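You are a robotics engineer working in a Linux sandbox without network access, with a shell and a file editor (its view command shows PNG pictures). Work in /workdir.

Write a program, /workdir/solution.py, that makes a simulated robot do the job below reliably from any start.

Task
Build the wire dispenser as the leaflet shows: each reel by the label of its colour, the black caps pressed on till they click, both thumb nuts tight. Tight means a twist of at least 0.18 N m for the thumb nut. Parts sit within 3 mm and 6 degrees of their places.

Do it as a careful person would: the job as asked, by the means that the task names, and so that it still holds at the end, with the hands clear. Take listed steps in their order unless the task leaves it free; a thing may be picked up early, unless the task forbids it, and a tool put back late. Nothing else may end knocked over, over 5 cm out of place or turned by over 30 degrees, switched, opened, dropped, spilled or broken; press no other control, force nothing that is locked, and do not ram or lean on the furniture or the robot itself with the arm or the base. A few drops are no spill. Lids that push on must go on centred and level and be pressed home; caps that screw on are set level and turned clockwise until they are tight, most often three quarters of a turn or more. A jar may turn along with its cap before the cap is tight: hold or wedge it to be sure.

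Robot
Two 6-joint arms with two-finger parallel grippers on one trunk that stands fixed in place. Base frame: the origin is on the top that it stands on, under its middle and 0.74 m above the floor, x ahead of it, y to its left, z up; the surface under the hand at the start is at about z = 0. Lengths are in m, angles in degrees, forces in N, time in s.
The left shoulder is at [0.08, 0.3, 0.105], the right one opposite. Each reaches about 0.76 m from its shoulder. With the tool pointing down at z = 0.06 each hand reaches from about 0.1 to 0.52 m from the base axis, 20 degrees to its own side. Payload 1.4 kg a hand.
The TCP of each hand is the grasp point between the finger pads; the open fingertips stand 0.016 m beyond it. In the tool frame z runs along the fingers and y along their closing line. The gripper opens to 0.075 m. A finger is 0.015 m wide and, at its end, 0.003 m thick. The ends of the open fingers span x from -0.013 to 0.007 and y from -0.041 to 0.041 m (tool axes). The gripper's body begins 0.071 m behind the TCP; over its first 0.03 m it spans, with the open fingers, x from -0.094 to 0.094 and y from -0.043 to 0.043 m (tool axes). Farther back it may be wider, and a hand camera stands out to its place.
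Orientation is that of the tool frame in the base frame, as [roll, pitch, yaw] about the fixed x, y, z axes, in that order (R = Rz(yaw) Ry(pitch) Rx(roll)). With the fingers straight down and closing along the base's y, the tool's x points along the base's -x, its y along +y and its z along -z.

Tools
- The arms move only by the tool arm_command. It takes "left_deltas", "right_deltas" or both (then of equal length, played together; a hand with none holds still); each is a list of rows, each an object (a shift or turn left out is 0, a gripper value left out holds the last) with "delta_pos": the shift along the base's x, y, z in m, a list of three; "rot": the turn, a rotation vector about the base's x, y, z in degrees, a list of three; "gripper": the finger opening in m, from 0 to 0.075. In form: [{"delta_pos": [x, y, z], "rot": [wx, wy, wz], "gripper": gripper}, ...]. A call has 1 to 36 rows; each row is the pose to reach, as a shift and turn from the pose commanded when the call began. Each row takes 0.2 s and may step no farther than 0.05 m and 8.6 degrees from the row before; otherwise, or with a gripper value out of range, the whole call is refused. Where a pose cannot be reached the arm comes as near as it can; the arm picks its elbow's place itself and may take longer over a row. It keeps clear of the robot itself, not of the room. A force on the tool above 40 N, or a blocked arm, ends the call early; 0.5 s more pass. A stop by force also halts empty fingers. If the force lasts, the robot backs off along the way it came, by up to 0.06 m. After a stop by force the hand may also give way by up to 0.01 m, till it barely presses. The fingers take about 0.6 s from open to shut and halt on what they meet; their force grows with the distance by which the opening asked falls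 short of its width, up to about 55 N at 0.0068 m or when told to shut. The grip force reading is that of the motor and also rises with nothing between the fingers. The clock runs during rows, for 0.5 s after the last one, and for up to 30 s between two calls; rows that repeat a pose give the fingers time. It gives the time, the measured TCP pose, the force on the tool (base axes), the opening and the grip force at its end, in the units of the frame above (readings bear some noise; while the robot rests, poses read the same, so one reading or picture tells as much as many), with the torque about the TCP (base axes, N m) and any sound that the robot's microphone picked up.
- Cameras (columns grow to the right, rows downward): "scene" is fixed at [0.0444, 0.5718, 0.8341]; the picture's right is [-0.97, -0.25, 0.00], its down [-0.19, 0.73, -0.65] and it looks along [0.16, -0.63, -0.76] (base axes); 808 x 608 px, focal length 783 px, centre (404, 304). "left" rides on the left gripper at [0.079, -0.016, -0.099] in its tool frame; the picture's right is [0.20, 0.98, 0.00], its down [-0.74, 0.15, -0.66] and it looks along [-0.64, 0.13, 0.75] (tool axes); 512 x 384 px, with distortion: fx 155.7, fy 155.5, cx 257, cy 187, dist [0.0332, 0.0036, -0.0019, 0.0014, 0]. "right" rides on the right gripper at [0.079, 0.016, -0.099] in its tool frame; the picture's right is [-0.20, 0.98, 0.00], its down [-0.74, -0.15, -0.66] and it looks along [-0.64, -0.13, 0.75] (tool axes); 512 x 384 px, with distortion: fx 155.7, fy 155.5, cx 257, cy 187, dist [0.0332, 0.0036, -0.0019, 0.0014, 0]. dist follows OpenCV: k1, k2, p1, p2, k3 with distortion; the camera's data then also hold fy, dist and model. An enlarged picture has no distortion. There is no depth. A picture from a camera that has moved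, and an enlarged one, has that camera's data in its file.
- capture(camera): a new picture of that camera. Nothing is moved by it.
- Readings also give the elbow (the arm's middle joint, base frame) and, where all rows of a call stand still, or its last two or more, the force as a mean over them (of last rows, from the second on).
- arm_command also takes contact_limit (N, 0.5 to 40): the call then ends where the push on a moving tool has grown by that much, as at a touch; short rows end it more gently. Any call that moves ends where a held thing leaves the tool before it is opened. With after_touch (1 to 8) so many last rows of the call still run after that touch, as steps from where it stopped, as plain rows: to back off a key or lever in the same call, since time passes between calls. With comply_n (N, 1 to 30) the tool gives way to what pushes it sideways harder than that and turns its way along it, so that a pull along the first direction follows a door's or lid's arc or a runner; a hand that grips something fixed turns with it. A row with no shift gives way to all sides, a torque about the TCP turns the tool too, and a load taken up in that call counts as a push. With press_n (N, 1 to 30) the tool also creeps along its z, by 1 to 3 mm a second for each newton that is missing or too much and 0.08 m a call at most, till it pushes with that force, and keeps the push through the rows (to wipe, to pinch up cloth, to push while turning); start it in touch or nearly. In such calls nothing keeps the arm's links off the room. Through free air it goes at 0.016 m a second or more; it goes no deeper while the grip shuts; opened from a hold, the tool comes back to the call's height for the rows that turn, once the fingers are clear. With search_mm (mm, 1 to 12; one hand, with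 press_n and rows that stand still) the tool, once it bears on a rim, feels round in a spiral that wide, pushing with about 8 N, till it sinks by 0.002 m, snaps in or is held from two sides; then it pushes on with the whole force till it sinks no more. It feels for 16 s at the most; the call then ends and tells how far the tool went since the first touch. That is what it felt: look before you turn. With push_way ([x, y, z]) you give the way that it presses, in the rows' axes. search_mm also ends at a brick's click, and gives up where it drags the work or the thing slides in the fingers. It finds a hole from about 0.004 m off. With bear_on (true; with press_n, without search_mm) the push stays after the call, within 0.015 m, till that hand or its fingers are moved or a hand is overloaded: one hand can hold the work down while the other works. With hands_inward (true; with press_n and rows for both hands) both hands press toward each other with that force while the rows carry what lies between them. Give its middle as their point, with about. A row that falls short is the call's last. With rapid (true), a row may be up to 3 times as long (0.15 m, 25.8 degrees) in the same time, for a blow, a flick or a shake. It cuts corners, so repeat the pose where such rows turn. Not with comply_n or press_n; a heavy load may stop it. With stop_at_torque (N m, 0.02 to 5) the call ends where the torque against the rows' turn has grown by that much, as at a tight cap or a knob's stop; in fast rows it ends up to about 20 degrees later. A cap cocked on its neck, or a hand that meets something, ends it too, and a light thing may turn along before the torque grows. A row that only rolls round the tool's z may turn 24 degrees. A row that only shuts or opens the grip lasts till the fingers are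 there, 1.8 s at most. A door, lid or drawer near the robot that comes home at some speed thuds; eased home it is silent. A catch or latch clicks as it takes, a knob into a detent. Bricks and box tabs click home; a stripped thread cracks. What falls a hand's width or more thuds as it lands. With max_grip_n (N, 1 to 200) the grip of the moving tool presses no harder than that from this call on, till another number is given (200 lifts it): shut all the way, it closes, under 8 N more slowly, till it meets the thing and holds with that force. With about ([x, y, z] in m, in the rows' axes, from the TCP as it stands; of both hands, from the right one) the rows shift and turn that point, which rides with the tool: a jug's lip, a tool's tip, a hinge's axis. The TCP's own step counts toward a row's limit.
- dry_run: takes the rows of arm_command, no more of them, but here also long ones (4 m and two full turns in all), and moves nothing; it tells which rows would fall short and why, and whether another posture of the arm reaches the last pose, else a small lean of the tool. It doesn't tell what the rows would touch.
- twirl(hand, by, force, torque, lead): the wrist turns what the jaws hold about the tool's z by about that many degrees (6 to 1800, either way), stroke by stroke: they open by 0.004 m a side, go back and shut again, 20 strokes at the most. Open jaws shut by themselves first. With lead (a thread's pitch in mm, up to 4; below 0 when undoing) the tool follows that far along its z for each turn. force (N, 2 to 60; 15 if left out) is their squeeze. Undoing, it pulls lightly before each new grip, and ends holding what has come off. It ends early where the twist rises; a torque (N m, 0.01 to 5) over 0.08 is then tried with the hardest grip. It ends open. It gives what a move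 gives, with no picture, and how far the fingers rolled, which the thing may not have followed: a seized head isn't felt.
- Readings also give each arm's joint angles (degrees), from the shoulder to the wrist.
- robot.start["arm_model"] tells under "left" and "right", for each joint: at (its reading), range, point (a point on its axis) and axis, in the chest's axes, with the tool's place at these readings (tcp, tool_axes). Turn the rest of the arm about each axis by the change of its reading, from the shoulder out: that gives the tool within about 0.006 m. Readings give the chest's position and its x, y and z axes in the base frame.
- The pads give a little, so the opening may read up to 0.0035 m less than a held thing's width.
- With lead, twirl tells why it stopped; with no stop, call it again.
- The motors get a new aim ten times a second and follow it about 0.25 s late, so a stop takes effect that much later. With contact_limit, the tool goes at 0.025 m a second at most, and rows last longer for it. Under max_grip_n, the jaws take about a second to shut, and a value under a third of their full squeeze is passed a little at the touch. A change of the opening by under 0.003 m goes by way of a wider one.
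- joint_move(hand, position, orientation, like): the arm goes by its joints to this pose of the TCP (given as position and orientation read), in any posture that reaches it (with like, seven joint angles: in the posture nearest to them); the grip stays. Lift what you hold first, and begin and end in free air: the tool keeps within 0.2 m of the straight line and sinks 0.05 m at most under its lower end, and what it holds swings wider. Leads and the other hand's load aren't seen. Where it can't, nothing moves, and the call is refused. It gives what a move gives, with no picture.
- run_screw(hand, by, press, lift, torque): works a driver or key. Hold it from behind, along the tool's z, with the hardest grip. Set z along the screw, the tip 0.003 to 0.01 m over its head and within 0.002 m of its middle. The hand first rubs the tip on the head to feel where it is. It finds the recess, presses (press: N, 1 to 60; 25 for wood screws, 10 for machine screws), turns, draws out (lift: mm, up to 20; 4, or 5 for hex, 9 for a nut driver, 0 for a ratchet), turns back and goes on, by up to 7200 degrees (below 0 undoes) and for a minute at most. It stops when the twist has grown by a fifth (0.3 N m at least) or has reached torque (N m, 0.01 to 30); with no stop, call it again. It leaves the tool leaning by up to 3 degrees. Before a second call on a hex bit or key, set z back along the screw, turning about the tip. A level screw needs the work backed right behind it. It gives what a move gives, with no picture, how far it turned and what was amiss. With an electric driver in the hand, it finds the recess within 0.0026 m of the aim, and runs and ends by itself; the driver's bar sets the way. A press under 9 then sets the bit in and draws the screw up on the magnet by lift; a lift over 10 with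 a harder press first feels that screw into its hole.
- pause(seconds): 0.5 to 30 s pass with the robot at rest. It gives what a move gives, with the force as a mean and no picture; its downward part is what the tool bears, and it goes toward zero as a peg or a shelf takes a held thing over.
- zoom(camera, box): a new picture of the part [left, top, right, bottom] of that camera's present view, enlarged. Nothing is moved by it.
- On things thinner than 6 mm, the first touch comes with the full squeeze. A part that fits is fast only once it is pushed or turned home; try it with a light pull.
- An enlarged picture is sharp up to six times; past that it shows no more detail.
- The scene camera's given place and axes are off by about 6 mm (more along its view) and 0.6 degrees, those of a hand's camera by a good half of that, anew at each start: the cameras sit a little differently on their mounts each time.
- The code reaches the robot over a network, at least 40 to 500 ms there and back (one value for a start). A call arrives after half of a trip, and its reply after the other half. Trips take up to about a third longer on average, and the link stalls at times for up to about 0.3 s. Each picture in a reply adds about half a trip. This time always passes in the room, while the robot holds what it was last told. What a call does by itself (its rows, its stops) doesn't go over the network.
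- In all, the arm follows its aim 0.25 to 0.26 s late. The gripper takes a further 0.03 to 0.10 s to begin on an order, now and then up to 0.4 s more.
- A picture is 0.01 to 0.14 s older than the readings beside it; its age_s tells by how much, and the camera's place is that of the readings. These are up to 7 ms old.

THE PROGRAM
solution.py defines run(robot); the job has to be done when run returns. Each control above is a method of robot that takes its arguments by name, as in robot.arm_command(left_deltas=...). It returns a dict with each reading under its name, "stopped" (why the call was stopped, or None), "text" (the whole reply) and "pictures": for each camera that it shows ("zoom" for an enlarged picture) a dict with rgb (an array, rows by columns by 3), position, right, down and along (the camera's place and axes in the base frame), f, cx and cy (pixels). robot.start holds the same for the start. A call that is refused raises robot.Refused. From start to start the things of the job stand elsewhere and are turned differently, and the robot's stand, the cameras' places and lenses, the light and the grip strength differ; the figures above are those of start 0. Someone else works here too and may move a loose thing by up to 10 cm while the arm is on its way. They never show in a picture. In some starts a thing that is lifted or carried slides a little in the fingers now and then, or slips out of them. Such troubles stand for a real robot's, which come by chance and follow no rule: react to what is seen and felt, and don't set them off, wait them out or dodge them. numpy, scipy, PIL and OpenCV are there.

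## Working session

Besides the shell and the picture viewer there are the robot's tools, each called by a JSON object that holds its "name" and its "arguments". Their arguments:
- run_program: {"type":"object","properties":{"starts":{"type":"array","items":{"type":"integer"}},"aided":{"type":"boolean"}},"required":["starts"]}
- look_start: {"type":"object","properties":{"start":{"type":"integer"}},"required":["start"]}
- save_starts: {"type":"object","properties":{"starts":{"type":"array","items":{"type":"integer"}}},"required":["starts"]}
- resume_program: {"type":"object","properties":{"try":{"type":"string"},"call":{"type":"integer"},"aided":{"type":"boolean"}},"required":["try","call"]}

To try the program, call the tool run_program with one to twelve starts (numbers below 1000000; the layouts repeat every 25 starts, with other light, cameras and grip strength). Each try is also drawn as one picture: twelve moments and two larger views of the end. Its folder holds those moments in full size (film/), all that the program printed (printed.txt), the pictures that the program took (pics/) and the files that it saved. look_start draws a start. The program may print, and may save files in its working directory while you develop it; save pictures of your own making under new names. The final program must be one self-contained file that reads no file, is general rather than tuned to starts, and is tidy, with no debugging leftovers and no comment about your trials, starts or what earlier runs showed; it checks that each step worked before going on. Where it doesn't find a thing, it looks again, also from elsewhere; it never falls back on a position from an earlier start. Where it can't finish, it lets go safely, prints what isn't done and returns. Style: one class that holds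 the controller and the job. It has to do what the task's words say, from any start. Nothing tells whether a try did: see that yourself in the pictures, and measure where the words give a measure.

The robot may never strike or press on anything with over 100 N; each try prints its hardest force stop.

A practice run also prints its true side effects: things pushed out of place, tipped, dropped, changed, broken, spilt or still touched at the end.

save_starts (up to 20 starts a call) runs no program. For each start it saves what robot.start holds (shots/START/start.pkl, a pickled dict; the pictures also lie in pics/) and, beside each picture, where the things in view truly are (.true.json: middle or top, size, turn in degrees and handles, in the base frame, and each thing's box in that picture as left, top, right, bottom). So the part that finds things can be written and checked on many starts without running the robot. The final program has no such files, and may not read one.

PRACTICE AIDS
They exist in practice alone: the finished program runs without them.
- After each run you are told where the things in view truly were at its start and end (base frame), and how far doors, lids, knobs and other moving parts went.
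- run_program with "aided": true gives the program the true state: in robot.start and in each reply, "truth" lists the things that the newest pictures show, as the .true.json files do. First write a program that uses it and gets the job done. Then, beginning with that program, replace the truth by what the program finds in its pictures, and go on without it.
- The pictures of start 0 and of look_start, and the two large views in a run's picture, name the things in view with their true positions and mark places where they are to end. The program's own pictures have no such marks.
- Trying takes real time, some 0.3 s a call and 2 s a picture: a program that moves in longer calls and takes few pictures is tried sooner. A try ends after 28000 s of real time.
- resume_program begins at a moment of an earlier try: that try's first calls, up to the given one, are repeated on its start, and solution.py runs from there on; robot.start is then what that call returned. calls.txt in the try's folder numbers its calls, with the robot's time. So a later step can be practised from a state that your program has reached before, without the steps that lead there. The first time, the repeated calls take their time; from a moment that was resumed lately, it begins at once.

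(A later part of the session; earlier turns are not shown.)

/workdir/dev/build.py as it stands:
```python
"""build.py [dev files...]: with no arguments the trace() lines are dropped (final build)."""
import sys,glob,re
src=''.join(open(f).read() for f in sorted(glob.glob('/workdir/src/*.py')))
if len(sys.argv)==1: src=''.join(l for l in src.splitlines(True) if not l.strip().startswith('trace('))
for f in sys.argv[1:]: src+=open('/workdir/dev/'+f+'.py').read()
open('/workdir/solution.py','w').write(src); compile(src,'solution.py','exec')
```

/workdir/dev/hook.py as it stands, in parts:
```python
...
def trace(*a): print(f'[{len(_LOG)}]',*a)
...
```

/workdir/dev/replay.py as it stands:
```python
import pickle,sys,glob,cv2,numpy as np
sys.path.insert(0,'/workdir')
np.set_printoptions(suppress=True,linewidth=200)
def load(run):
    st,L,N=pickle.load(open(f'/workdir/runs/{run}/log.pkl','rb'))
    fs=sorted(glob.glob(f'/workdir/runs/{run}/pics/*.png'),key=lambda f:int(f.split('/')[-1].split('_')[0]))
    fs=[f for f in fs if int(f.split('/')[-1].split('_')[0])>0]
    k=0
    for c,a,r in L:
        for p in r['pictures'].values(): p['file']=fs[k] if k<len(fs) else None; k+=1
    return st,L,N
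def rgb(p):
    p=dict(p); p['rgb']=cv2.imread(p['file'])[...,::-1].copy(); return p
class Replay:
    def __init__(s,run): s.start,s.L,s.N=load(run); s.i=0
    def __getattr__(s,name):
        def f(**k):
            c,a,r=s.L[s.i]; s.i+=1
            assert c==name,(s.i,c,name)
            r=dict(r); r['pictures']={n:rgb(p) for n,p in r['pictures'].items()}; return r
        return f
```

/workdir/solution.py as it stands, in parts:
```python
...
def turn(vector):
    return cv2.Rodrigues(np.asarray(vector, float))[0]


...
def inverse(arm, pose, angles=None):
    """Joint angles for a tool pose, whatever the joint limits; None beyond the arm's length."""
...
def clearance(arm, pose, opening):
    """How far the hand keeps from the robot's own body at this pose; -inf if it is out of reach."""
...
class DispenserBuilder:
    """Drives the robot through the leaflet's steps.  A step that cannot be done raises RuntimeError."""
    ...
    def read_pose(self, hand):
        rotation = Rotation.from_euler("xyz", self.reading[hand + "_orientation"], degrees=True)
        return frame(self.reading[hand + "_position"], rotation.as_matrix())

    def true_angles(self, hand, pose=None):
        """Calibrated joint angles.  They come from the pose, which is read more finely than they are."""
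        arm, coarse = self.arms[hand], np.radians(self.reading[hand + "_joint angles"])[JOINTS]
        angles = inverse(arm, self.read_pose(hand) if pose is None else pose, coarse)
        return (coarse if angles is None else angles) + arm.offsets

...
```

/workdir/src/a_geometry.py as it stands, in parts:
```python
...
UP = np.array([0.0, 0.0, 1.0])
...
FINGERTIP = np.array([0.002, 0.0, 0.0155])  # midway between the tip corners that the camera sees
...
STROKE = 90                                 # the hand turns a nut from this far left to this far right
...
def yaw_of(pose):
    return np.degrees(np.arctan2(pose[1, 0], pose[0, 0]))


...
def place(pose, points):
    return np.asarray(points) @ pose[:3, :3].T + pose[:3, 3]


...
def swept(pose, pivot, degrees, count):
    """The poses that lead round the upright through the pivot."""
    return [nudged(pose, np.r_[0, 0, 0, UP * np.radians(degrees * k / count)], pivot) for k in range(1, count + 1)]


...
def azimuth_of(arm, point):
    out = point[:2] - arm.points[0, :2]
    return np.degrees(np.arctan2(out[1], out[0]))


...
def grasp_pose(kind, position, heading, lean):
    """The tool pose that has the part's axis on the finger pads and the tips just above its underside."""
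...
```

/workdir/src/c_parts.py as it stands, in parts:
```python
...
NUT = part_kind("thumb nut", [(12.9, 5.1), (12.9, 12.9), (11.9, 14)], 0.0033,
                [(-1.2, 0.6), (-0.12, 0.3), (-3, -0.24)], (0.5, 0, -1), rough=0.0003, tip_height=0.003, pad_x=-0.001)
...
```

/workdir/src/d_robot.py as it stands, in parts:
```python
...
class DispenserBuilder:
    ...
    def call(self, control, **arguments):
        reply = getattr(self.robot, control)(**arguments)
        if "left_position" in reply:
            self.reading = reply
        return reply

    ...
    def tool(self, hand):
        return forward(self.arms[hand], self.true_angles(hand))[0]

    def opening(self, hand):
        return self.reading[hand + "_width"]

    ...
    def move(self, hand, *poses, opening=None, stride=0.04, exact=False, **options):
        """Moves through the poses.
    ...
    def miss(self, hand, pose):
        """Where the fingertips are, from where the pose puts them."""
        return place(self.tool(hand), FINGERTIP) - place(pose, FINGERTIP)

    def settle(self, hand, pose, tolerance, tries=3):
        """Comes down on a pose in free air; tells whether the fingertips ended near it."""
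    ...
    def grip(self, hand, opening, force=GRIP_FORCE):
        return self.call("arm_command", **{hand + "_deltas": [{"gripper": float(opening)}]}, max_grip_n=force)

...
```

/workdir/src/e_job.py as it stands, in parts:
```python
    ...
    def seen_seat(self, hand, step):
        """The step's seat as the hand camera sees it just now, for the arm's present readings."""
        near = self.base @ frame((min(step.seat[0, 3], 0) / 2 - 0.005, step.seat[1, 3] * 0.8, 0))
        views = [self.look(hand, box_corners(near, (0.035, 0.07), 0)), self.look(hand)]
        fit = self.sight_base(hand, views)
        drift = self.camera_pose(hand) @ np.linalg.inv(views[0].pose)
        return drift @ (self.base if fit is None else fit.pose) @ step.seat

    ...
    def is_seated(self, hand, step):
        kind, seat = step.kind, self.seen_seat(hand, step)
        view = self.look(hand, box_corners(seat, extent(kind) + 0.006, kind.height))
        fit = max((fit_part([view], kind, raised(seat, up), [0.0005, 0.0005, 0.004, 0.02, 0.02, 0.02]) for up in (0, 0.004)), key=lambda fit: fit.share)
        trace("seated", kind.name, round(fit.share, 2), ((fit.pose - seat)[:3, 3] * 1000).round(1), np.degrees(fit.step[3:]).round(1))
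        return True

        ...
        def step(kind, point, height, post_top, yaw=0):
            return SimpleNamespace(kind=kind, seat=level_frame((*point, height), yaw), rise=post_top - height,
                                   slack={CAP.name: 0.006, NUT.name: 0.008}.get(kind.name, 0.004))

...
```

```bash
cd /workdir/dev && cat > t27.py <<'E'
from replay import *
import solution as S
from scipy.spatial.transform import Rotation as Ro
for run in ['012_start0','012_start21']:
    st,L,N=load(run)
    class R: start=st
    b=S.DispenserBuilder(R()); arm=b.arms['right']
    cmd=b.read_pose('right'); q=None
    print(run)
    for i,(c,a,r) in enumerate(L):
        if c!='arm_command' or 'right_deltas' not in a: continue
        row=a['right_deltas'][-1]
        cmd=cmd.copy(); cmd[:3,3]+=row.get('delta_pos',[0,0,0]); cmd[:3,:3]=S.turn(np.radians(row.get('rot',[0,0,0])))@cmd[:3,:3]
        b.reading=r; m=b.read_pose('right'); qm=b.true_angles('right'); qc=S.inverse(arm,cmd,qm.copy())
        if i<52: print(i,len(a['right_deltas']),r['time'],((m-cmd)[:3,3]*1000).round(1),np.degrees(qm-qc).round(2),r['right_ft_force'])
E
python3 t27.py | cut -c1-150
```

```text
012_start0
0 12 3.2 [0.3 0.7 1.4] [ 0.17 -0.11 -0.11  0.02  0.35  0.44] [-6.5, 1.0, -2.3]
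1 9 5.8 [-2.1 -0.9  1.8] [ 0.04 -0.31  0.08  0.44  0.6   0.61] [-6.9, -0.1, -2.2]
2 9 8.4 [-2.1 -0.5  1.7] [ 0.05 -0.58  0.57  0.01  0.47  0.53] [0.7, 0.6, 1.0]
3 9 11.0 [-3.  -1.3  0.8] [-0.08 -0.65  0.87 -0.02  0.3   0.3 ] [2.2, 0.0, 1.6]
4 9 13.5 [-2.  -0.4  1.4] [ 0.04 -0.3   0.15  0.36  0.39  0.61] [-5.8, -0.1, -1.2]
5 5 15.3 [-1.6  0.4 -0.8] [ 0.14  0.14 -0.12  0.48  0.39  0.61] [2.9, -0.9, 1.0]
6 9 17.9 [-1.2  1.  -0.4] [ 0.23 -0.51  0.95 -0.54  0.43  0.41] [1.2, 0.6, 1.4]
7 9 20.5 [-1.9 -0.   0.6] [ 0.14 -0.31  0.36  0.15  0.5   0.33] [-6.6, -0.2, -1.7]
8 9 23.1 [0.3 0.2 1.3] [ 0.1   0.01 -0.31  0.2   0.29  0.29] [0.2, 0.2, 0.6]
9 9 25.7 [-1.5 -1.1  2.6] [-0.09 -0.21 -0.26  0.58  0.22  0.39] [-1.2, 0.5, 1.8]
10 9 28.3 [-1.4 -0.6  1.3] [-0.03 -0.11 -0.14  0.45  0.15  0.16] [-6.8, -0.1, -1.4]
11 5 30.0 [-1.3 -0.5 -0.5] [ 0.02  0.25 -0.35  0.61  0.26  0.21] [5.7, 0.2, 3.1]
12 9 32.6 [-1.1 -1.5  2.1] [-0.07 -0.24 -0.08  0.33  0.33  0.12] [-0.1, -0.4, 1.4]
13 9 35.2 [-1.9 -0.8  1.1] [ 0.03 -0.26  0.16  0.31  0.52  0.69] [-6.4, 0.2, -2.9]
14 9 37.8 [-0.8 -1.2  0.6] [ 0.04 -0.23  0.25 -0.01  0.66  0.51] [1.7, 0.3, 1.2]
15 9 40.4 [-0.5 -0.6  1.4] [ 0.04  0.33 -0.91  0.89  0.46  0.52] [-5.9, -0.3, -1.7]
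16 9 43.0 [-1.  -1.1  2. ] [-0.06  0.04 -0.54  0.71  0.27  0.23] [-5.9, -0.3, -0.2]
17 5 44.8 [-1.5 -1.2 -3.5] [-0.07  0.39  0.06  0.25  0.27  0.22] [6.1, 0.1, 1.3]
18 9 47.4 [-2.1 -0.6  1.3] [-0.   -0.18 -0.05  0.54  0.32  0.38] [0.6, 0.2, 2.4]
19 9 50.0 [-1.9 -0.7  0. ] [ 0.1  -0.58  0.96 -0.37  0.62  0.39] [1.8, 0.2, 1.5]
20 9 52.5 [-1.4 -0.3  1.6] [ 0.07 -0.23  0.    0.34  0.41  0.36] [1.3, 0.9, 0.4]
21 9 55.1 [-1.  -0.8  0.5] [ 0.02 -0.   -0.15  0.36  0.36  0.21] [-6.2, 0.2, -1.3]
22 9 57.7 [-2.8 -1.1 -1.7] [-0.03 -0.14  0.55  0.2   0.41  0.36] [-1.0, 0.0, -0.6]
23 5 59.5 [-2.8 -0.5 -3.7] [0.05 0.36 0.12 0.53 0.4  0.33] [6.8, -0.1, 1.7]
24 9 62.0 [-0.8 -0.9  2.4] [ 0.    0.02 -0.6   0.7   0.42  0.39] [-2.3, 0.5, -0.9]
25 14 65.7 [-1.8 -1.8  3. ] [ 0.05 -0.36 -0.09  0.47  0.82  0.63] [-0.5, 0.0, 1.2]
26 9 68.2 [-2.2 -1.   1.5] [-0.   -0.16 -0.06  0.55  0.41  0.46] [-1.4, 0.2, 0.6]
27 9 70.8 [-1.7 -1.1  1.6] [-0.07 -0.32  0.12  0.23  0.32  0.62] [-2.3, -1.0, -0.1]
28 9 73.4 [-1.  -1.5  1.6] [-0.05 -0.29  0.08  0.13  0.46  0.35] [0.4, -0.3, 2.5]
29 9 76.0 [-1.7 -1.   1.7] [ 0.06 -0.44  0.3   0.04  0.63  0.75] [-0.3, 0.3, 2.5]
30 5 77.7 [-0.7 -1.9  2.9] [-0.1  -0.27 -0.23  0.44  0.43 -0.01] [-0.7, 0.0, 1.2]
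31 9 80.3 [-2.7 -0.   2.5] [ 0.13 -0.48  0.16  0.43  0.37  0.51] [1.7, 0.0, 1.2]
32 9 82.9 [-0.6 -1.2  1.9] [ 0.03  0.   -0.4   0.45  0.61  0.72] [-0.8, -0.2, 1.7]
33 9 85.5 [-1.4 -0.3  2.3] [ 0.27 -0.26 -0.09  0.37  0.82  0.65] [-0.6, -0.2, 2.9]
34 9 88.1 [-2.3 -1.4  0.9] [-0.08 -0.11 -0.01  0.53  0.31  0.18] [-3.8, 0.6, -0.1]
35 9 90.6 [-1.7 -0.5  1.8] [ 0.08 -0.3   0.07  0.27  0.46  0.66] [-4.0, 0.2, 0.1]
36 5 92.4 [-2.3 -0.7  0.5] [ 0.08 -0.36  0.47  0.02  0.52  0.66] [1.2, 0.0, 0.9]
37 9 95.0 [-2.  -1.1  2.4] [ 0.09 -0.41  0.12  0.31  0.66  0.49] [0.6, 1.1, 1.0]
38 9 97.5 [-0.9 -0.3  0.4] [ 0.19 -0.25  0.31 -0.11  0.59  0.29] [2.7, 0.2, 1.6]
39 9 100.1 [-1.7 -0.9  1.1] [ 0.02 -0.17  0.03  0.36  0.41  0.3 ] [-1.3, 0.3, -0.2]
40 9 102.7 [-0.5 -0.6  1.5] [ 0.05  0.29 -0.72  0.78  0.39  0.33] [-2.1, 1.1, 0.2]
41 9 105.3 [-1.7 -1.5  0.7] [-0.12 -0.18  0.12  0.26  0.26  0.17] [-4.6, 0.3, -2.0]
42 5 107.1 [-0.7 -1.5  2.4] [-0.12  0.04 -0.58  0.75  0.26  0.16] [0.3, 0.1, 1.3]
43 9 109.7 [-1.6 -1.4  1.8] [-0.02 -0.19 -0.09  0.43  0.49  0.36] [-0.6, -0.2, 0.7]
44 9 112.2 [-0.5 -1.   1.1] [ 0.11 -0.19  0.08 -0.    0.68  0.51] [-0.2, -0.6, 1.1]
45 9 114.8 [-0.9 -1.7  3. ] [-0.13 -0.4  -0.07  0.25  0.32  0.28] [-0.2, 0.4, 1.3]
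46 9 117.4 [-1.5 -1.1  2. ] [-0.03 -0.33  0.05  0.29  0.36  0.27] [-0.3, 0.4, 1.9]
47 9 120.0 [-0.7 -1.1  1.5] [-0.02 -0.02 -0.29  0.37  0.45  0.67] [0.5, 0.3, 2.2]
48 5 121.7 [-0.7 -1.4  2. ] [-0.07 -0.04 -0.36  0.47  0.45  0.63] [1.6, -0.1, 2.1]
49 9 124.3 [-1.6 -1.5  1.5] [-0.03 -0.19 -0.02  0.36  0.49  0.46] [-1.0, -0.3, 1.2]
50 19 128.9 [-0.  -0.6  1.2] [ 0.22  0.04 -0.37  0.44  0.66  0.52] [0.1, 0.5, 1.6]
51 9 131.5 [-0.3 -1.2  0.8] [ 0.01  0.02 -0.24  0.34  0.52  0.4 ] [2.0, 0.4, 0.6]
012_start21
0 12 3.1 [-1.5 -0.4  1.7] [ 0.07 -0.26  0.03  0.34  0.44  0.44] [-0.3, 0.5, 1.4]
1 9 5.6 [-1.5 -0.3  2.4] [ 0.01 -0.11 -0.39  0.7   0.26  0.48] [0.1, 0.3, 0.9]
2 9 8.1 [-1.   0.1  1.5] [ 0.1  -0.13 -0.14  0.37  0.45  0.76] [-6.6, 0.6, -1.8]
3 9 10.6 [-3.3 -0.5  0.9] [-0.06 -0.46  0.5   0.36  0.17  0.52] [-4.7, 0.8, -1.9]
4 9 13.1 [-1.2 -0.4  1.8] [ 0.07  0.1  -0.63  0.83  0.57  0.83] [0.7, 1.1, 1.5]
5 5 14.8 [-2.1 -0.7 -2.2] [ 0.03  0.35 -0.19  0.65  0.56  0.79] [5.8, 0.4, 1.2]
6 9 17.3 [-1.8 -0.3  2.1] [ 0.12 -0.35  0.08  0.37  0.66  0.78] [-3.4, 0.5, -1.1]
7 9 19.8 [-2.1  0.1  1.6] [ 0.17 -0.32  0.13  0.39  0.64  0.73] [0.9, -1.2, 2.1]
8 9 22.2 [-2.4  0.   2.1] [ 0.13 -0.53  0.39  0.25  0.53  0.69] [0.0, -0.3, 1.9]
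9 9 24.7 [-1.8 -0.2  2.9] [ 0.09 -0.17 -0.41  0.79  0.51  0.66] [-0.3, -0.1, 2.0]
10 9 27.2 [-1.5 -0.1 -0.1] [ 0.14 -0.21  0.34  0.07  0.6   0.61] [1.5, 0.7, 0.9]
11 5 28.9 [-1.5 -0.4 -0.1] [-0.04  0.05 -0.11  0.47  0.2   0.63] [3.5, 1.1, 1.6]
12 9 31.4 [-1.9  0.2  2.5] [ 0.04 -0.34 -0.02  0.47  0.23  0.7 ] [-0.5, -0.4, 2.0]
13 9 33.9 [-1.8 -0.4  2.6] [ 0.   -0.44  0.14  0.3   0.32  0.66] [-1.5, 0.1, 0.8]
14 9 36.4 [-1.8  0.3  0.7] [ 0.08  0.15 -0.49  0.85  0.31  0.65] [-5.6, 0.2, -1.8]
15 9 38.9 [-1.8  0.   1.3] [ 0.09 -0.09 -0.19  0.59  0.38  0.56] [-7.4, -0.2, -1.7]
16 9 41.4 [-2.2  0.1  1.3] [ 0.17 -0.21  0.02  0.51  0.58  0.54] [-6.6, -0.1, -1.8]
17 5 43.0 [-2.6 -0.5 -2.2] [0.06 0.21 0.04 0.55 0.44 0.44] [-0.6, 0.2, -2.0]
18 9 45.5 [-1.   0.2  1.8] [ 0.11 -0.35  0.2   0.07  0.52  0.96] [-3.7, 1.2, 0.7]
19 9 48.0 [-1.9 -0.2  2. ] [ 0.03 -0.22 -0.11  0.55  0.36  0.79] [-0.4, 0.7, 1.0]
20 9 50.5 [-1.7 -0.   1.6] [ 0.08 -0.17 -0.09  0.48  0.35  0.45] [1.9, 0.1, 1.2]
21 9 53.0 [-1.9 -0.2  1.2] [ 0.09 -0.38  0.33  0.16  0.49  0.56] [-2.4, -0.3, -0.2]
22 9 55.5 [-1.7 -0.5  2. ] [-0.01 -0.3   0.02  0.39  0.32  0.65] [-0.8, 0.2, 1.2]
23 5 57.2 [-2.1 -0.1 -1. ] [ 0.04  0.13 -0.07  0.56  0.3   0.6 ] [5.5, 0.0, 1.5]
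24 9 59.7 [-1.6  0.3  0.9] [ 0.16  0.1  -0.43  0.74  0.57  0.81] [-1.5, -0.4, 0.6]
25 14 63.1 [-1.2 -0.5  0.4] [ 0.07 -0.17  0.2   0.03  0.43  0.53] [0.3, 0.8, 1.3]
26 9 65.6 [-2.  -1.   1.9] [ 0.05 -0.18 -0.11  0.5   0.57  0.7 ] [-3.1, -0.1, -0.5]
27 9 68.1 [-0.6 -1.   2.1] [ 0.07  0.08 -0.56  0.62  0.65  0.72] [-0.6, 0.4, 1.2]
28 9 70.6 [-1.9 -0.9  1.5] [-0.   -0.18 -0.02  0.41  0.42  0.65] [1.1, -0.2, 0.5]
29 9 73.1 [-1.7 -0.6  1.6] [ 0.03 -0.38  0.22  0.15  0.37  0.5 ] [-0.3, 0.0, 1.6]
30 5 74.8 [-1.6 -0.5  1.1] [ 0.04 -0.36  0.31  0.04  0.37  0.51] [-0.4, 1.0, 1.1]
31 9 77.3 [-0.4 -0.5  2.2] [ 0.1   0.14 -0.67  0.69  0.48  0.46] [-0.8, 0.4, 1.4]
32 9 79.8 [-1.2 -0.3  0.9] [ 0.09 -0.16  0.07  0.15  0.44  0.66] [0.8, 0.7, 1.1]
33 9 82.2 [-1.3 -0.6  2.1] [ 0.07  0.06 -0.53  0.73  0.5   0.82] [-0.6, 0.6, 1.3]
34 9 84.7 [-1.8 -1.1  0.9] [-0.02  0.11 -0.32  0.72  0.36  0.32] [-5.1, -0.9, -1.5]
35 9 87.2 [-1.9 -0.9  1.8] [ 0.06 -0.29  0.07  0.29  0.59  0.82] [-0.6, -0.8, 0.3]
36 5 88.9 [-1.4 -0.7  2.6] [ 0.09 -0.19 -0.26  0.53  0.59  0.85] [0.3, 0.2, 3.0]
37 9 91.4 [-0.2 -1.1  1.6] [ 0.    0.18 -0.59  0.56  0.5   0.66] [-5.5, 0.4, -2.6]
38 9 93.9 [-1.3 -1.3  1.3] [-0.1  -0.11 -0.11  0.33  0.36  0.76] [1.1, -0.5, 0.7]
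39 9 96.4 [-1.9 -1.2  1.4] [-0.05 -0.41  0.32  0.09  0.35  0.42] [1.2, 0.1, 1.6]
40 9 98.8 [-2.1 -0.2  1.4] [ 0.07  0.07 -0.38  0.78  0.39  0.82] [-2.6, 0.6, 0.4]
41 9 101.3 [-1.6 -1.   1.4] [-0.06 -0.02 -0.25  0.54  0.34  0.7 ] [-3.3, 0.2, -0.7]
42 5 103.0 [-1.8 -1.5  1.6] [-0.13 -0.09 -0.19  0.55  0.33  0.63] [0.8, 0.9, 1.2]
43 9 105.5 [-2.1 -1.6  2. ] [-0.14 -0.16 -0.18  0.61  0.32  0.52] [-1.4, -0.3, 0.7]
44 9 108.0 [-1.5 -0.7  2.2] [ 0.1  -0.2  -0.17  0.46  0.58  0.77] [-0.3, -0.3, 1.7]
45 9 110.4 [-1.4  0.   1.9] [ 0.25 -0.17 -0.13  0.38  0.73  0.92] [0.2, -0.3, 1.1]
46 9 112.9 [-2.1 -0.9  1.7] [ 0.06 -0.2  -0.04  0.47  0.55  0.62] [-2.4, 0.4, 0.4]
47 9 115.4 [-1.5 -0.6  1.5] [ 0.07 -0.13 -0.11  0.4   0.48  0.54] [-2.6, 0.7, 0.8]
48 5 117.1 [-0.9 -0.6  2.7] [ 0.07 -0.02 -0.55  0.74  0.47  0.44] [-0.4, 1.3, 0.8]
49 9 119.5 [-0.9 -1.5  2.2] [-0.08 -0.08 -0.36  0.52  0.41  0.49] [-0.1, 0.4, 1.7]
50 19 124.0 [-0.4 -1.2  1.1] [-0.08  0.12 -0.38  0.54  0.39  0.4 ] [0.3, 1.1, 1.1]
51 9 126.5 [-1.1 -0.8  1.4] [-0.04 -0.27 -0.07  0.41  0.42  0.74] [0.8, -0.1, 1.1]
```

```bash
cd /workdir/dev && cat > t28.py <<'E'
from replay import *
import solution as S,re,collections
C=collections.Counter(); D=[]
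for run in ['012_start0','012_start21']:
    st,L,N=load(run)
    class R: start=st
    b=S.DispenserBuilder(R()); arm=b.arms['right']
    for n in N:
        if n['what']!='ray': continue
        c,a,r=L[n['call']]; assert c=='dry_run'
        m=re.search(r'fall short: row ([\d, to]+) \(row (\d+): ([^;]*);',r['text'])
        if not m: C['ok']+=1; D.append((n['poses'],n['op'],None,'ok')); continue
        k=int(m.group(2))-4; why=m.group(3); C[why+('' if k>0 else ' (pre)')]+=1
        if k>0: D.append((n['poses'],n['op'],k,why))
print(C)
pickle.dump((arm,D),open('rays3.pkl','wb'))
for op in (.033,.051,.067):
    B=[];F=[]
    for poses,o,k,why in D:
        if o!=op: continue
        cl=np.array([S.clearance(arm,p,op) for p in poses[:(k+1) if k else None]])
        if k and 'own' in why or k and 'itself' in why or k and 'body' in why:
            if np.isfinite(cl[k]): B.append((cl[k]+cl[k-1])/2)
        free=cl[:k] if k else cl; free=free[np.isfinite(free)]
        if len(free): F.append(free.min())
    print(op,len(B),np.percentile(np.array(B)*1000,[0,5,25,50,75,95,100]).round(1) if B else None,np.percentile(np.array(F)*1000,[0,5,25]).round(1))
E
python3 t28.py
```

```text
Counter({"the arm would meet the robot's body": 1182, "the arm would meet the robot's body (pre)": 17, 'joint 6 at its end (1 is at the shoulder) (pre)': 1})
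0.033 399 [-27.  -16.6  -5.7  -2.1   0.7   3.5  25.2] [-24.5 -15.1  -3.7]
0.051 389 [-19.  -12.4  -4.   -1.2   0.9   4.   31.8] [-16.6 -10.1  -2.1]
0.067 394 [-19.4  -8.9  -3.7  -1.1   1.1   4.4  23. ] [-17.2  -6.9  -1.7]
```

```bash
cd /workdir
cat > dev/probe5.py <<'E'

def _screw(self, step):
    held, hand = self.held, self.held.hand
    seat = self.seen_seat(hand, step)[:3, 3]
    start = grasp_pose(NUT, seat + UP * 0.001, azimuth_of(self.arms[hand], seat) + STROKE, held.lean)
    def nut():
        r=self.call('capture',camera=hand)
        T=r.get('truth') or []
        return [(t.get('turn'),t.get('middle')) for t in T if 'nut' in str(t.get('name')) and abs(t['middle'][1]-seat[1])<.03] if T else None
    for n in range(24):
        self.grip(hand, 0, 20)
        reply = self.move(hand, *swept(self.tool(hand), seat, -180, 24), stop_at_torque=0.1)
        trace("  stroke", round(yaw_of(self.tool(hand))), (place(self.tool(hand), FINGERTIP) - seat).round(4) * 1000, self.reading[hand + "_moment"], self.reading[hand + "_ft_force"], self.opening(hand))
        self.grip(hand, NUT.opening)
        back = (yaw_of(start) - yaw_of(self.tool(hand)) + 20) % 360 - 20
        self.move(hand, *swept(start, seat, -back, int(abs(back) / 7) + 1)[::-1], start)
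        trace("  back", (self.miss(hand, start) * 1000).round(1))
        self.settle(hand,start,.0012)
        if reply['stopped'] and n>8: break
    self.is_seated(hand, step)
    self.grip(hand,0,200)
    r=self.call('capture',camera=hand); print(r.get('truth'))
    if step.seat[1,3]>0:
      for k in range(24):
        self.move(hand, *swept(self.tool(hand), seat, -4, 2))
        trace("  tight", round(yaw_of(self.tool(hand)),1), self.reading[hand + "_moment"], self.reading[hand + "_ft_force"], self.opening(hand), self.reading[hand+'_grasp_force'], nut())
    else:
      for tq in (.15,.25,.25,.35,.5,.7,1.):
        self.move(hand, *swept(self.tool(hand), seat, -60, 24),stop_at_torque=tq)
        trace("  tight", tq, round(yaw_of(self.tool(hand)),1), self.reading[hand + "_moment"], self.reading[hand + "_ft_force"], self.opening(hand), self.reading[hand+'_grasp_force'], nut())
        if self.opening(hand)<.02: break
        self.grip(hand, NUT.opening)
        back = (yaw_of(start) - yaw_of(self.tool(hand)) + 20) % 360 - 20
        self.move(hand, *swept(start, seat, -back, int(abs(back) / 7) + 1)[::-1], start)
        self.settle(hand,start,.0012); self.grip(hand,0,200); trace('  regrip',round(yaw_of(self.tool(hand)),1),nut(),self.reading[hand + "_moment"])
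DispenserBuilder.screw_on=_screw
E
python3 dev/build.py hook probe5 resume && python3 -c "import solution" && python3 - <<'E'
import json,glob
print(open(glob.glob('/workdir/shots/21/pics/*scene.true.json')[0]).read()[:700])
E
```

```text
{"time_s": 0.0, "things": [{"name": "felt washer", "centre": [0.338, 0.292, 0.004], "size": [0.04, 0.038, 0.008], "yaw": 40.0, "tilt": 0, "foot_top_z": [0.0, 0.008], "box": [217, 251, 248, 281]}, {"name": "blue wire reel", "centre": [0.286, 0.412, 0.015], "size": [0.056, 0.056, 0.03], "yaw": 167.0, "tilt": 0, "foot_top_z": [0.0, 0.03], "box": [139, 250, 156, 290]}, {"name": "nylon roller", "centre": [0.6, -0.27, 0.007], "size": [0.024, 0.023, 0.014], "yaw": -102.0, "tilt": 0, "foot_top_z": [0.0, 0.014], "box": [682, 203, 703, 223]}, {"name": "felt washer", "centre": [0.359, 0.218, 0.004], "size": [0.04, 0.038, 0.008], "yaw": 104.0, "tilt": 0, "foot_top_z": [0.0, 0.008], "box": [275, 253, 306
```

```bash
cd /workdir && python3 - <<'E'
s=open('dev/probe5.py').read()
s=s.replace("""        return [(t.get('turn'),t.get('middle')) for t in T if 'nut' in str(t.get('name')) and abs(t['middle'][1]-seat[1])<.03] if T else None""",
"""        if isinstance(T,dict): T=T.get('things') or sum([v.get('things',[]) if isinstance(v,dict) else v for v in T.values() if isinstance(v,(dict,list))],[])
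        try: return [(t.get('yaw'),t.get('centre')) for t in T if 'nut' in str(t.get('name')) and abs(t['centre'][1]-seat[1])<.03]
        except Exception as e: return repr(e)""")
s=s.replace("print(r.get('truth'))","print(str(r.get('truth'))[:300],nut())")
open('dev/probe5.py','w').write(s)
E
python3 dev/build.py hook probe5 resume && python3 -c "import solution"
```

```text
(no output)
```

{"name": "resume_program", "arguments": {"try": "009_start21", "call": 897, "aided": true}}

```text
start 21: the program ran to its end; ended at 1928 s after 365 calls; force stops 0; side effects: none; picture: runs/013_start21/film.png
truly, at the start (base frame, m): felt washer middle [0.338, 0.292, 0.004], turned 40.0 degrees; blue wire reel middle [0.286, 0.412, 0.015], turned 167.0 degrees; nylon roller middle [0.6, -0.27, 0.007], turned -102.0 degrees; felt washer middle [0.359, 0.218, 0.004], turned 104.0 degrees; green wire reel middle [0.409, 0.392, 0.015], turned 158.0 degrees; nylon roller middle [0.208, -0.062, 0.007], turned -45.0 degrees; felt washer middle [0.476, 0.247, 0.004], turned -79.0 degrees; red wire reel middle [0.254, 0.209, 0.015], turned 9.0 degrees; nylon roller middle [0.315, -0.311, 0.007], turned 138.0 degrees; roller guard middle [0.455, -0.222, 0.015], turned -86.0 degrees; spindle cap middle [0.257, -0.126, 0.008], turned 1.0 degrees; spindle cap middle [0.391, -0.231, 0.008], turned -104.0 degrees; spindle cap middle [0.333, -0.149, 0.008], turned 80.0 degrees; thumb nut middle [0.198, -0.286, 0.007], turned -145.0 degrees; thumb nut middle [0.439, -0.341, 0.007], turned -141.0 degrees; wooden rest middle [0.455, -0.222, 0.006], turned -86.0 degrees
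truly, at the end (base frame, m): felt washer middle [0.423, 0.02, 0.022], turned -6.0 degrees; blue wire reel middle [0.286, 0.412, 0.015], turned 167.0 degrees; nylon roller middle [0.6, -0.27, 0.007], turned -102.0 degrees; felt washer middle [0.423, 0.104, 0.022], turned 75.0 degrees; green wire reel middle [0.409, 0.392, 0.015], turned 158.0 degrees; nylon roller middle [0.335, 0.02, 0.025], turned -74.0 degrees; felt washer middle [0.476, 0.247, 0.004], turned -79.0 degrees; red wire reel middle [0.423, -0.065, 0.033], turned 6.0 degrees; nylon roller middle [0.308, 0.032, 0.029], turned -76.0 degrees; roller guard middle [0.455, -0.222, 0.015], turned -86.0 degrees; spindle cap middle [0.255, -0.134, 0.008], turned 1.0 degrees; spindle cap middle [0.423, -0.065, 0.065], turned -69.0 degrees; spindle cap middle [0.333, -0.149, 0.008], turned 80.0 degrees; thumb nut middle [0.323, -0.042, 0.046], turned 13.0 degrees; thumb nut middle [0.323, 0.082, 0.046], turned 47.0 degrees; teal t-shirt middle [0.212, -0.639, 0.022]
t asked; the commanded pose is now the measured one
[336]   tight 0.5 -59.8 [-0.09, 0.01, 0.07] [-0.1, 0.0, 0.4] 0.0238 57.9 [(13.0, [0.323, -0.042, 0.046])]
[339]     settle [-0.9 -1.8  2.8]
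[340]     settle [0.3 0.1 0.6]
[342]   regrip -45.9 [(13.0, [0.323, -0.042, 0.046])] [-0.08, 0.14, -0.04]
  #343 t=1889.7 arm_command: stopped in row 9 (right hand): | stopped in row 9 (right hand): the torque grew by the amount asked; the commanded pose is now the measured one
[344]   tight 0.7 -60.4 [-0.02, 0.02, 0.02] [3.0, 3.8, 3.7] 0.0238 58.2 [(13.0, [0.323, -0.042, 0.046])]
[347]     settle [-1.7 -1.6  3. ]
[348]     settle [-0.3 -0.5 -0.1]
[350]   regrip -45.9 [(13.0, [0.323, -0.042, 0.046])] [-0.04, 0.03, -0.05]
  #351 t=1904.1 arm_command: stopped in row 11 (right hand) | stopped in row 11 (right hand): the torque grew by the amount asked; the commanded pose is now the measured one
[352]   tight 1.0 -63.3 [0.0, -0.04, 0.0] [0.0, 0.5, -0.1] 0.024 57.9 [(13.0, [0.323, -0.042, 0.046])]
[355]     settle [-1.2 -2.2  2.4]
[356]     settle [ 0.5 -0.4  0.3]
[358]   regrip -45.9 [(13.0, [0.323, -0.042, 0.046])] [-0.15, 0.13, -0.04]
[362] sight right 203 41 [ 0.52  0.24  0.37  4.9  10.07  1.29] [-1.9  0.7  0.7] [0.15 0.17 0.02]
[363] seated thumb nut 0.96 [0.  0.1 0.9] [-0.  0.  0.]
cpu 42
................................................................................................................................................................................................................................................................................................................................................................................................................................................................................................................................................................................................................................................................................................................................................................................................................................................................................................................................................................................................................................................................................................................................................................................................................................................
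```

```bash
cd /workdir && grep -v '^\.\.\.\.' runs/013_start21/printed.txt | cut -c1-190 | grep -E "stroke|tight|regrip|heard|#|seated" | sed 's/; the commanded pose is now the measured one//'
```

```text
[63]   stroke 52 [ 0.2 -1.5  8.2] [0.0, 0.05, 0.06] [3.0, -2.3, 6.6] 0.0243
[69]   stroke 51 [2.8 1.6 4.2] [-0.11, -0.14, 0.02] [1.8, -1.3, 1.5] 0.0243
[75]   stroke 51 [2.6 1.6 3.6] [0.0, 0.07, 0.06] [3.0, -1.5, 3.0] 0.0246
[82]   stroke 51 [2.7 1.8 3.1] [-0.05, 0.04, 0.07] [3.4, -2.3, 1.6] 0.0243
[88]   stroke 51 [2.8 1.9 3.9] [-0.08, -0.16, 0.03] [1.4, -3.0, 2.2] 0.0244
[94]   stroke 51 [2.4 1.5 3. ] [-0.11, -0.07, 0.07] [0.8, 0.4, 1.2] 0.0247
[100]   stroke 50 [2.5 1.3 3.6] [0.13, 0.13, 0.04] [4.3, -2.3, 2.3] 0.0243
[106]   stroke 51 [2.3 1.5 3.2] [-0.09, -0.03, 0.05] [2.4, -2.4, 4.1] 0.0245
[112]   stroke 51 [2.7 2.3 4. ] [-0.09, -0.01, 0.05] [2.9, -1.9, 1.0] 0.0246
[118]   stroke 51 [2.2 1.1 3.8] [-0.15, -0.08, 0.1] [2.2, -1.7, 2.2] 0.0241
[125]   stroke 51 [2.8 2.  4. ] [-0.14, -0.14, 0.01] [1.4, -0.8, -0.2] 0.0244
  #132 t=1445.6 arm_command: stopped in row 25 (left hand): | stopped in row 25 (left hand): the torque grew by the amount asked
[132]   stroke 54 [2.8 2.  2.4] [0.03, 0.04, -0.17] [-2.3, 3.4, 0.4] 0.0243
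[139] seated thumb nut 0.91 [ 0.  -0.   0.9] [ 0.1  0.1 -0. ]
[144]   tight -131.8 [0.1, 0.09, 0.25] [-1.8, 0.2, 0.3] 0.0238 58.2 [(53.0, [0.323, 0.082, 0.046])]
[146]   tight -136.0 [0.16, -0.04, 0.28] [-4.4, 1.5, -0.2] 0.0238 57.5 [(49.0, [0.323, 0.082, 0.046])]
[148]   tight -138.3 [0.3, 0.07, 0.55] [-3.7, 1.2, -0.8] 0.0238 58.0 [(47.0, [0.323, 0.082, 0.046])]
[150]   tight -140.3 [0.15, 0.07, 0.86] [-4.6, 0.8, 0.5] 0.0239 58.1 [(47.0, [0.323, 0.082, 0.046])]
[152]   tight -144.8 [0.04, 0.15, 0.8] [-3.5, 3.2, -0.9] 0.0245 58.0 [(47.0, [0.323, 0.082, 0.046])]
[154]   tight -148.9 [0.03, 0.06, 0.8] [-2.7, 1.8, 0.8] 0.0249 58.2 [(47.0, [0.323, 0.082, 0.046])]
[156]   tight -153.4 [0.07, 0.11, 0.7] [-1.1, 1.5, 0.5] 0.0249 58.0 [(47.0, [0.323, 0.082, 0.046])]
[158]   tight -157.8 [0.12, 0.11, 0.58] [-3.0, 3.1, 0.4] 0.0248 58.0 [(47.0, [0.323, 0.082, 0.046])]
[160]   tight -162.6 [0.22, 0.13, 0.43] [-1.3, 0.6, -0.1] 0.0243 57.7 [(47.0, [0.323, 0.082, 0.046])]
[162]   tight -167.4 [0.01, 0.08, 0.38] [-2.7, 3.7, -3.1] 0.0237 58.1 [(47.0, [0.323, 0.082, 0.046])]
[164]   tight -170.4 [-0.07, 0.12, 0.52] [3.6, 0.4, 1.3] 0.0238 57.7 [(47.0, [0.323, 0.082, 0.046])]
[166]   tight -172.4 [0.0, -0.13, 0.92] [-0.1, 0.7, 1.4] 0.0237 58.1 [(47.0, [0.323, 0.082, 0.046])]
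[168]   tight -175.2 [0.01, -0.03, 1.05] [-2.5, 3.8, 0.4] 0.024 58.0 [(47.0, [0.323, 0.082, 0.046])]
[170]   tight -179.9 [-0.03, -0.14, 0.93] [-2.4, 2.6, 0.3] 0.0244 58.1 [(47.0, [0.323, 0.082, 0.046])]
[172]   tight 174.9 [-0.11, -0.05, 0.79] [2.2, -1.4, 3.6] 0.025 58.1 [(47.0, [0.323, 0.082, 0.046])]
[174]   tight 170.9 [-0.04, -0.09, 0.71] [-1.7, 2.3, -0.3] 0.025 58.0 [(47.0, [0.323, 0.082, 0.046])]
[176]   tight 165.6 [-0.25, -0.1, 0.59] [-2.9, 4.8, 0.7] 0.0249 57.6 [(47.0, [0.323, 0.082, 0.046])]
[178]   tight 161.5 [-0.09, -0.05, 0.51] [-2.5, 3.1, 0.9] 0.0243 58.0 [(47.0, [0.323, 0.082, 0.046])]
[180]   tight 156.5 [-0.06, 0.01, 0.34] [-0.6, 3.0, -0.2] 0.024 58.1 [(47.0, [0.323, 0.082, 0.046])]
[182]   tight 153.5 [-0.05, 0.04, 0.5] [-0.3, 2.6, 0.6] 0.0235 58.4 [(47.0, [0.323, 0.082, 0.046])]
[184]   tight 151.0 [-0.23, 0.06, 0.81] [4.8, 0.5, 1.9] 0.0239 58.2 [(47.0, [0.323, 0.082, 0.046])]
[186]   tight 148.7 [-0.19, -0.05, 1.06] [-1.2, 3.4, 0.0] 0.0243 58.4 [(47.0, [0.323, 0.082, 0.046])]
[188]   tight 144.0 [-0.13, -0.09, 0.94] [-3.2, 4.3, -0.3] 0.0247 58.5 [(47.0, [0.323, 0.082, 0.046])]
[190]   tight 139.3 [-0.23, -0.04, 0.82] [-3.1, 3.8, 0.5] 0.0247 57.6 [(47.0, [0.323, 0.082, 0.046])]
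[195] seated thumb nut 0.99 [-0.2 -0.2  0.5] [-0.  -0.1  0. ]
[221]   stroke 134 [-1.5  1.2  7.5] [-0.02, -0.02, 0.07] [-2.3, -4.1, 6.6] 0.0245
[227]   stroke 136 [-0.9  0.1  4.6] [0.08, -0.1, 0.09] [1.9, 1.0, 3.0] 0.0241
[233]   stroke 135 [-0.3 -0.3  3.4] [0.09, -0.09, 0.07] [-4.2, -3.9, 0.2] 0.0242
[240]   stroke 135 [-0.9 -0.2  4.1] [0.04, -0.07, 0.06] [4.2, 3.0, 3.2] 0.0243
[247]   stroke 136 [-0.5  0.1  1.8] [0.07, -0.11, 0.04] [0.1, -0.1, 0.0] 0.0241
[253]   stroke 135 [-0.6 -0.   3.9] [-0.01, -0.12, 0.02] [0.1, 0.3, -0.6] 0.0242
[260]   stroke 135 [-2.1  1.5  2.8] [-0.04, 0.0, 0.1] [3.1, 3.0, 1.8] 0.0244
[266]   stroke 136 [-1.4  0.7  3. ] [0.05, -0.1, 0.04] [2.2, 2.1, 2.3] 0.0242
[272]   stroke 135 [-1.6  0.8  2.3] [-0.05, -0.01, 0.04] [3.7, 3.2, 0.8] 0.0244
[278]   stroke 135 [-0.9  0.3  4.1] [-0.08, -0.06, 0.06] [3.0, 2.4, 3.1] 0.0242
[284]   stroke 136 [-1.2  0.6  3. ] [0.07, -0.07, 0.08] [3.5, 1.8, 4.0] 0.0243
  #290 t=1807.4 arm_command: stopped in row 26 (right hand) | stopped in row 26 (right hand): the torque grew by the amount asked
[290]   stroke 137 [-1.8  0.8  4.4] [-0.06, 0.08, -0.1] [0.3, -0.1, -0.1] 0.0243
[297] seated thumb nut 1.0 [0.  0.  1.1] [-0.1  0.1  0. ]
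  #301 t=1824.1 arm_command: stopped in row 4 (right hand): | stopped in row 4 (right hand): the torque grew by the amount asked
[302]   tight 0.15 -50.9 [-0.12, 0.17, -0.18] [0.1, 1.5, 1.3] 0.024 58.0 [(25.0, [0.323, -0.042, 0.046])]
[309]   regrip -45.9 [(25.0, [0.323, -0.042, 0.046])] [-0.03, -0.04, -0.05]
  #310 t=1839.4 arm_command: stopped in row 8 (right hand): | stopped in row 8 (right hand): the torque grew by the amount asked
[311]   tight 0.25 -59.0 [0.04, -0.11, -0.08] [1.7, 2.1, 2.2] 0.024 58.0 [(13.0, [0.323, -0.042, 0.046])]
[317]   regrip -45.9 [(13.0, [0.323, -0.042, 0.046])] [0.16, -0.21, -0.05]
  #318 t=1850.3 arm_command: stopped in row 4 (right hand): | stopped in row 4 (right hand): the torque grew by the amount asked
[319]   tight 0.25 -47.4 [-0.05, 0.03, -0.19] [2.6, 4.2, 3.8] 0.0245 58.7 [(13.0, [0.323, -0.042, 0.046])]
[326]   regrip -45.7 [(13.0, [0.323, -0.042, 0.046])] [-0.05, 0.05, -0.07]
  #327 t=1863.9 arm_command: stopped in row 4 (right hand): | stopped in row 4 (right hand): the torque grew by the amount asked
[328]   tight 0.35 -47.2 [-0.01, -0.02, -0.22] [0.3, -0.3, 1.2] 0.0243 57.5 [(13.0, [0.323, -0.042, 0.046])]
[334]   regrip -45.9 [(13.0, [0.323, -0.042, 0.046])] [0.12, -0.16, -0.07]
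  #335 t=1876.7 arm_command: stopped in row 9 (right hand): | stopped in row 9 (right hand): the torque grew by the amount asked
[336]   tight 0.5 -59.8 [-0.09, 0.01, 0.07] [-0.1, 0.0, 0.4] 0.0238 57.9 [(13.0, [0.323, -0.042, 0.046])]
[342]   regrip -45.9 [(13.0, [0.323, -0.042, 0.046])] [-0.08, 0.14, -0.04]
  #343 t=1889.7 arm_command: stopped in row 9 (right hand): | stopped in row 9 (right hand): the torque grew by the amount asked
[344]   tight 0.7 -60.4 [-0.02, 0.02, 0.02] [3.0, 3.8, 3.7] 0.0238 58.2 [(13.0, [0.323, -0.042, 0.046])]
[350]   regrip -45.9 [(13.0, [0.323, -0.042, 0.046])] [-0.04, 0.03, -0.05]
  #351 t=1904.1 arm_command: stopped in row 11 (right hand) | stopped in row 11 (right hand): the torque grew by the amount asked
[352]   tight 1.0 -63.3 [0.0, -0.04, 0.0] [0.0, 0.5, -0.1] 0.024 57.9 [(13.0, [0.323, -0.042, 0.046])]
[358]   regrip -45.9 [(13.0, [0.323, -0.042, 0.046])] [-0.15, 0.13, -0.04]
[363] seated thumb nut 0.96 [0.  0.1 0.9] [-0.  0.  0.]
```

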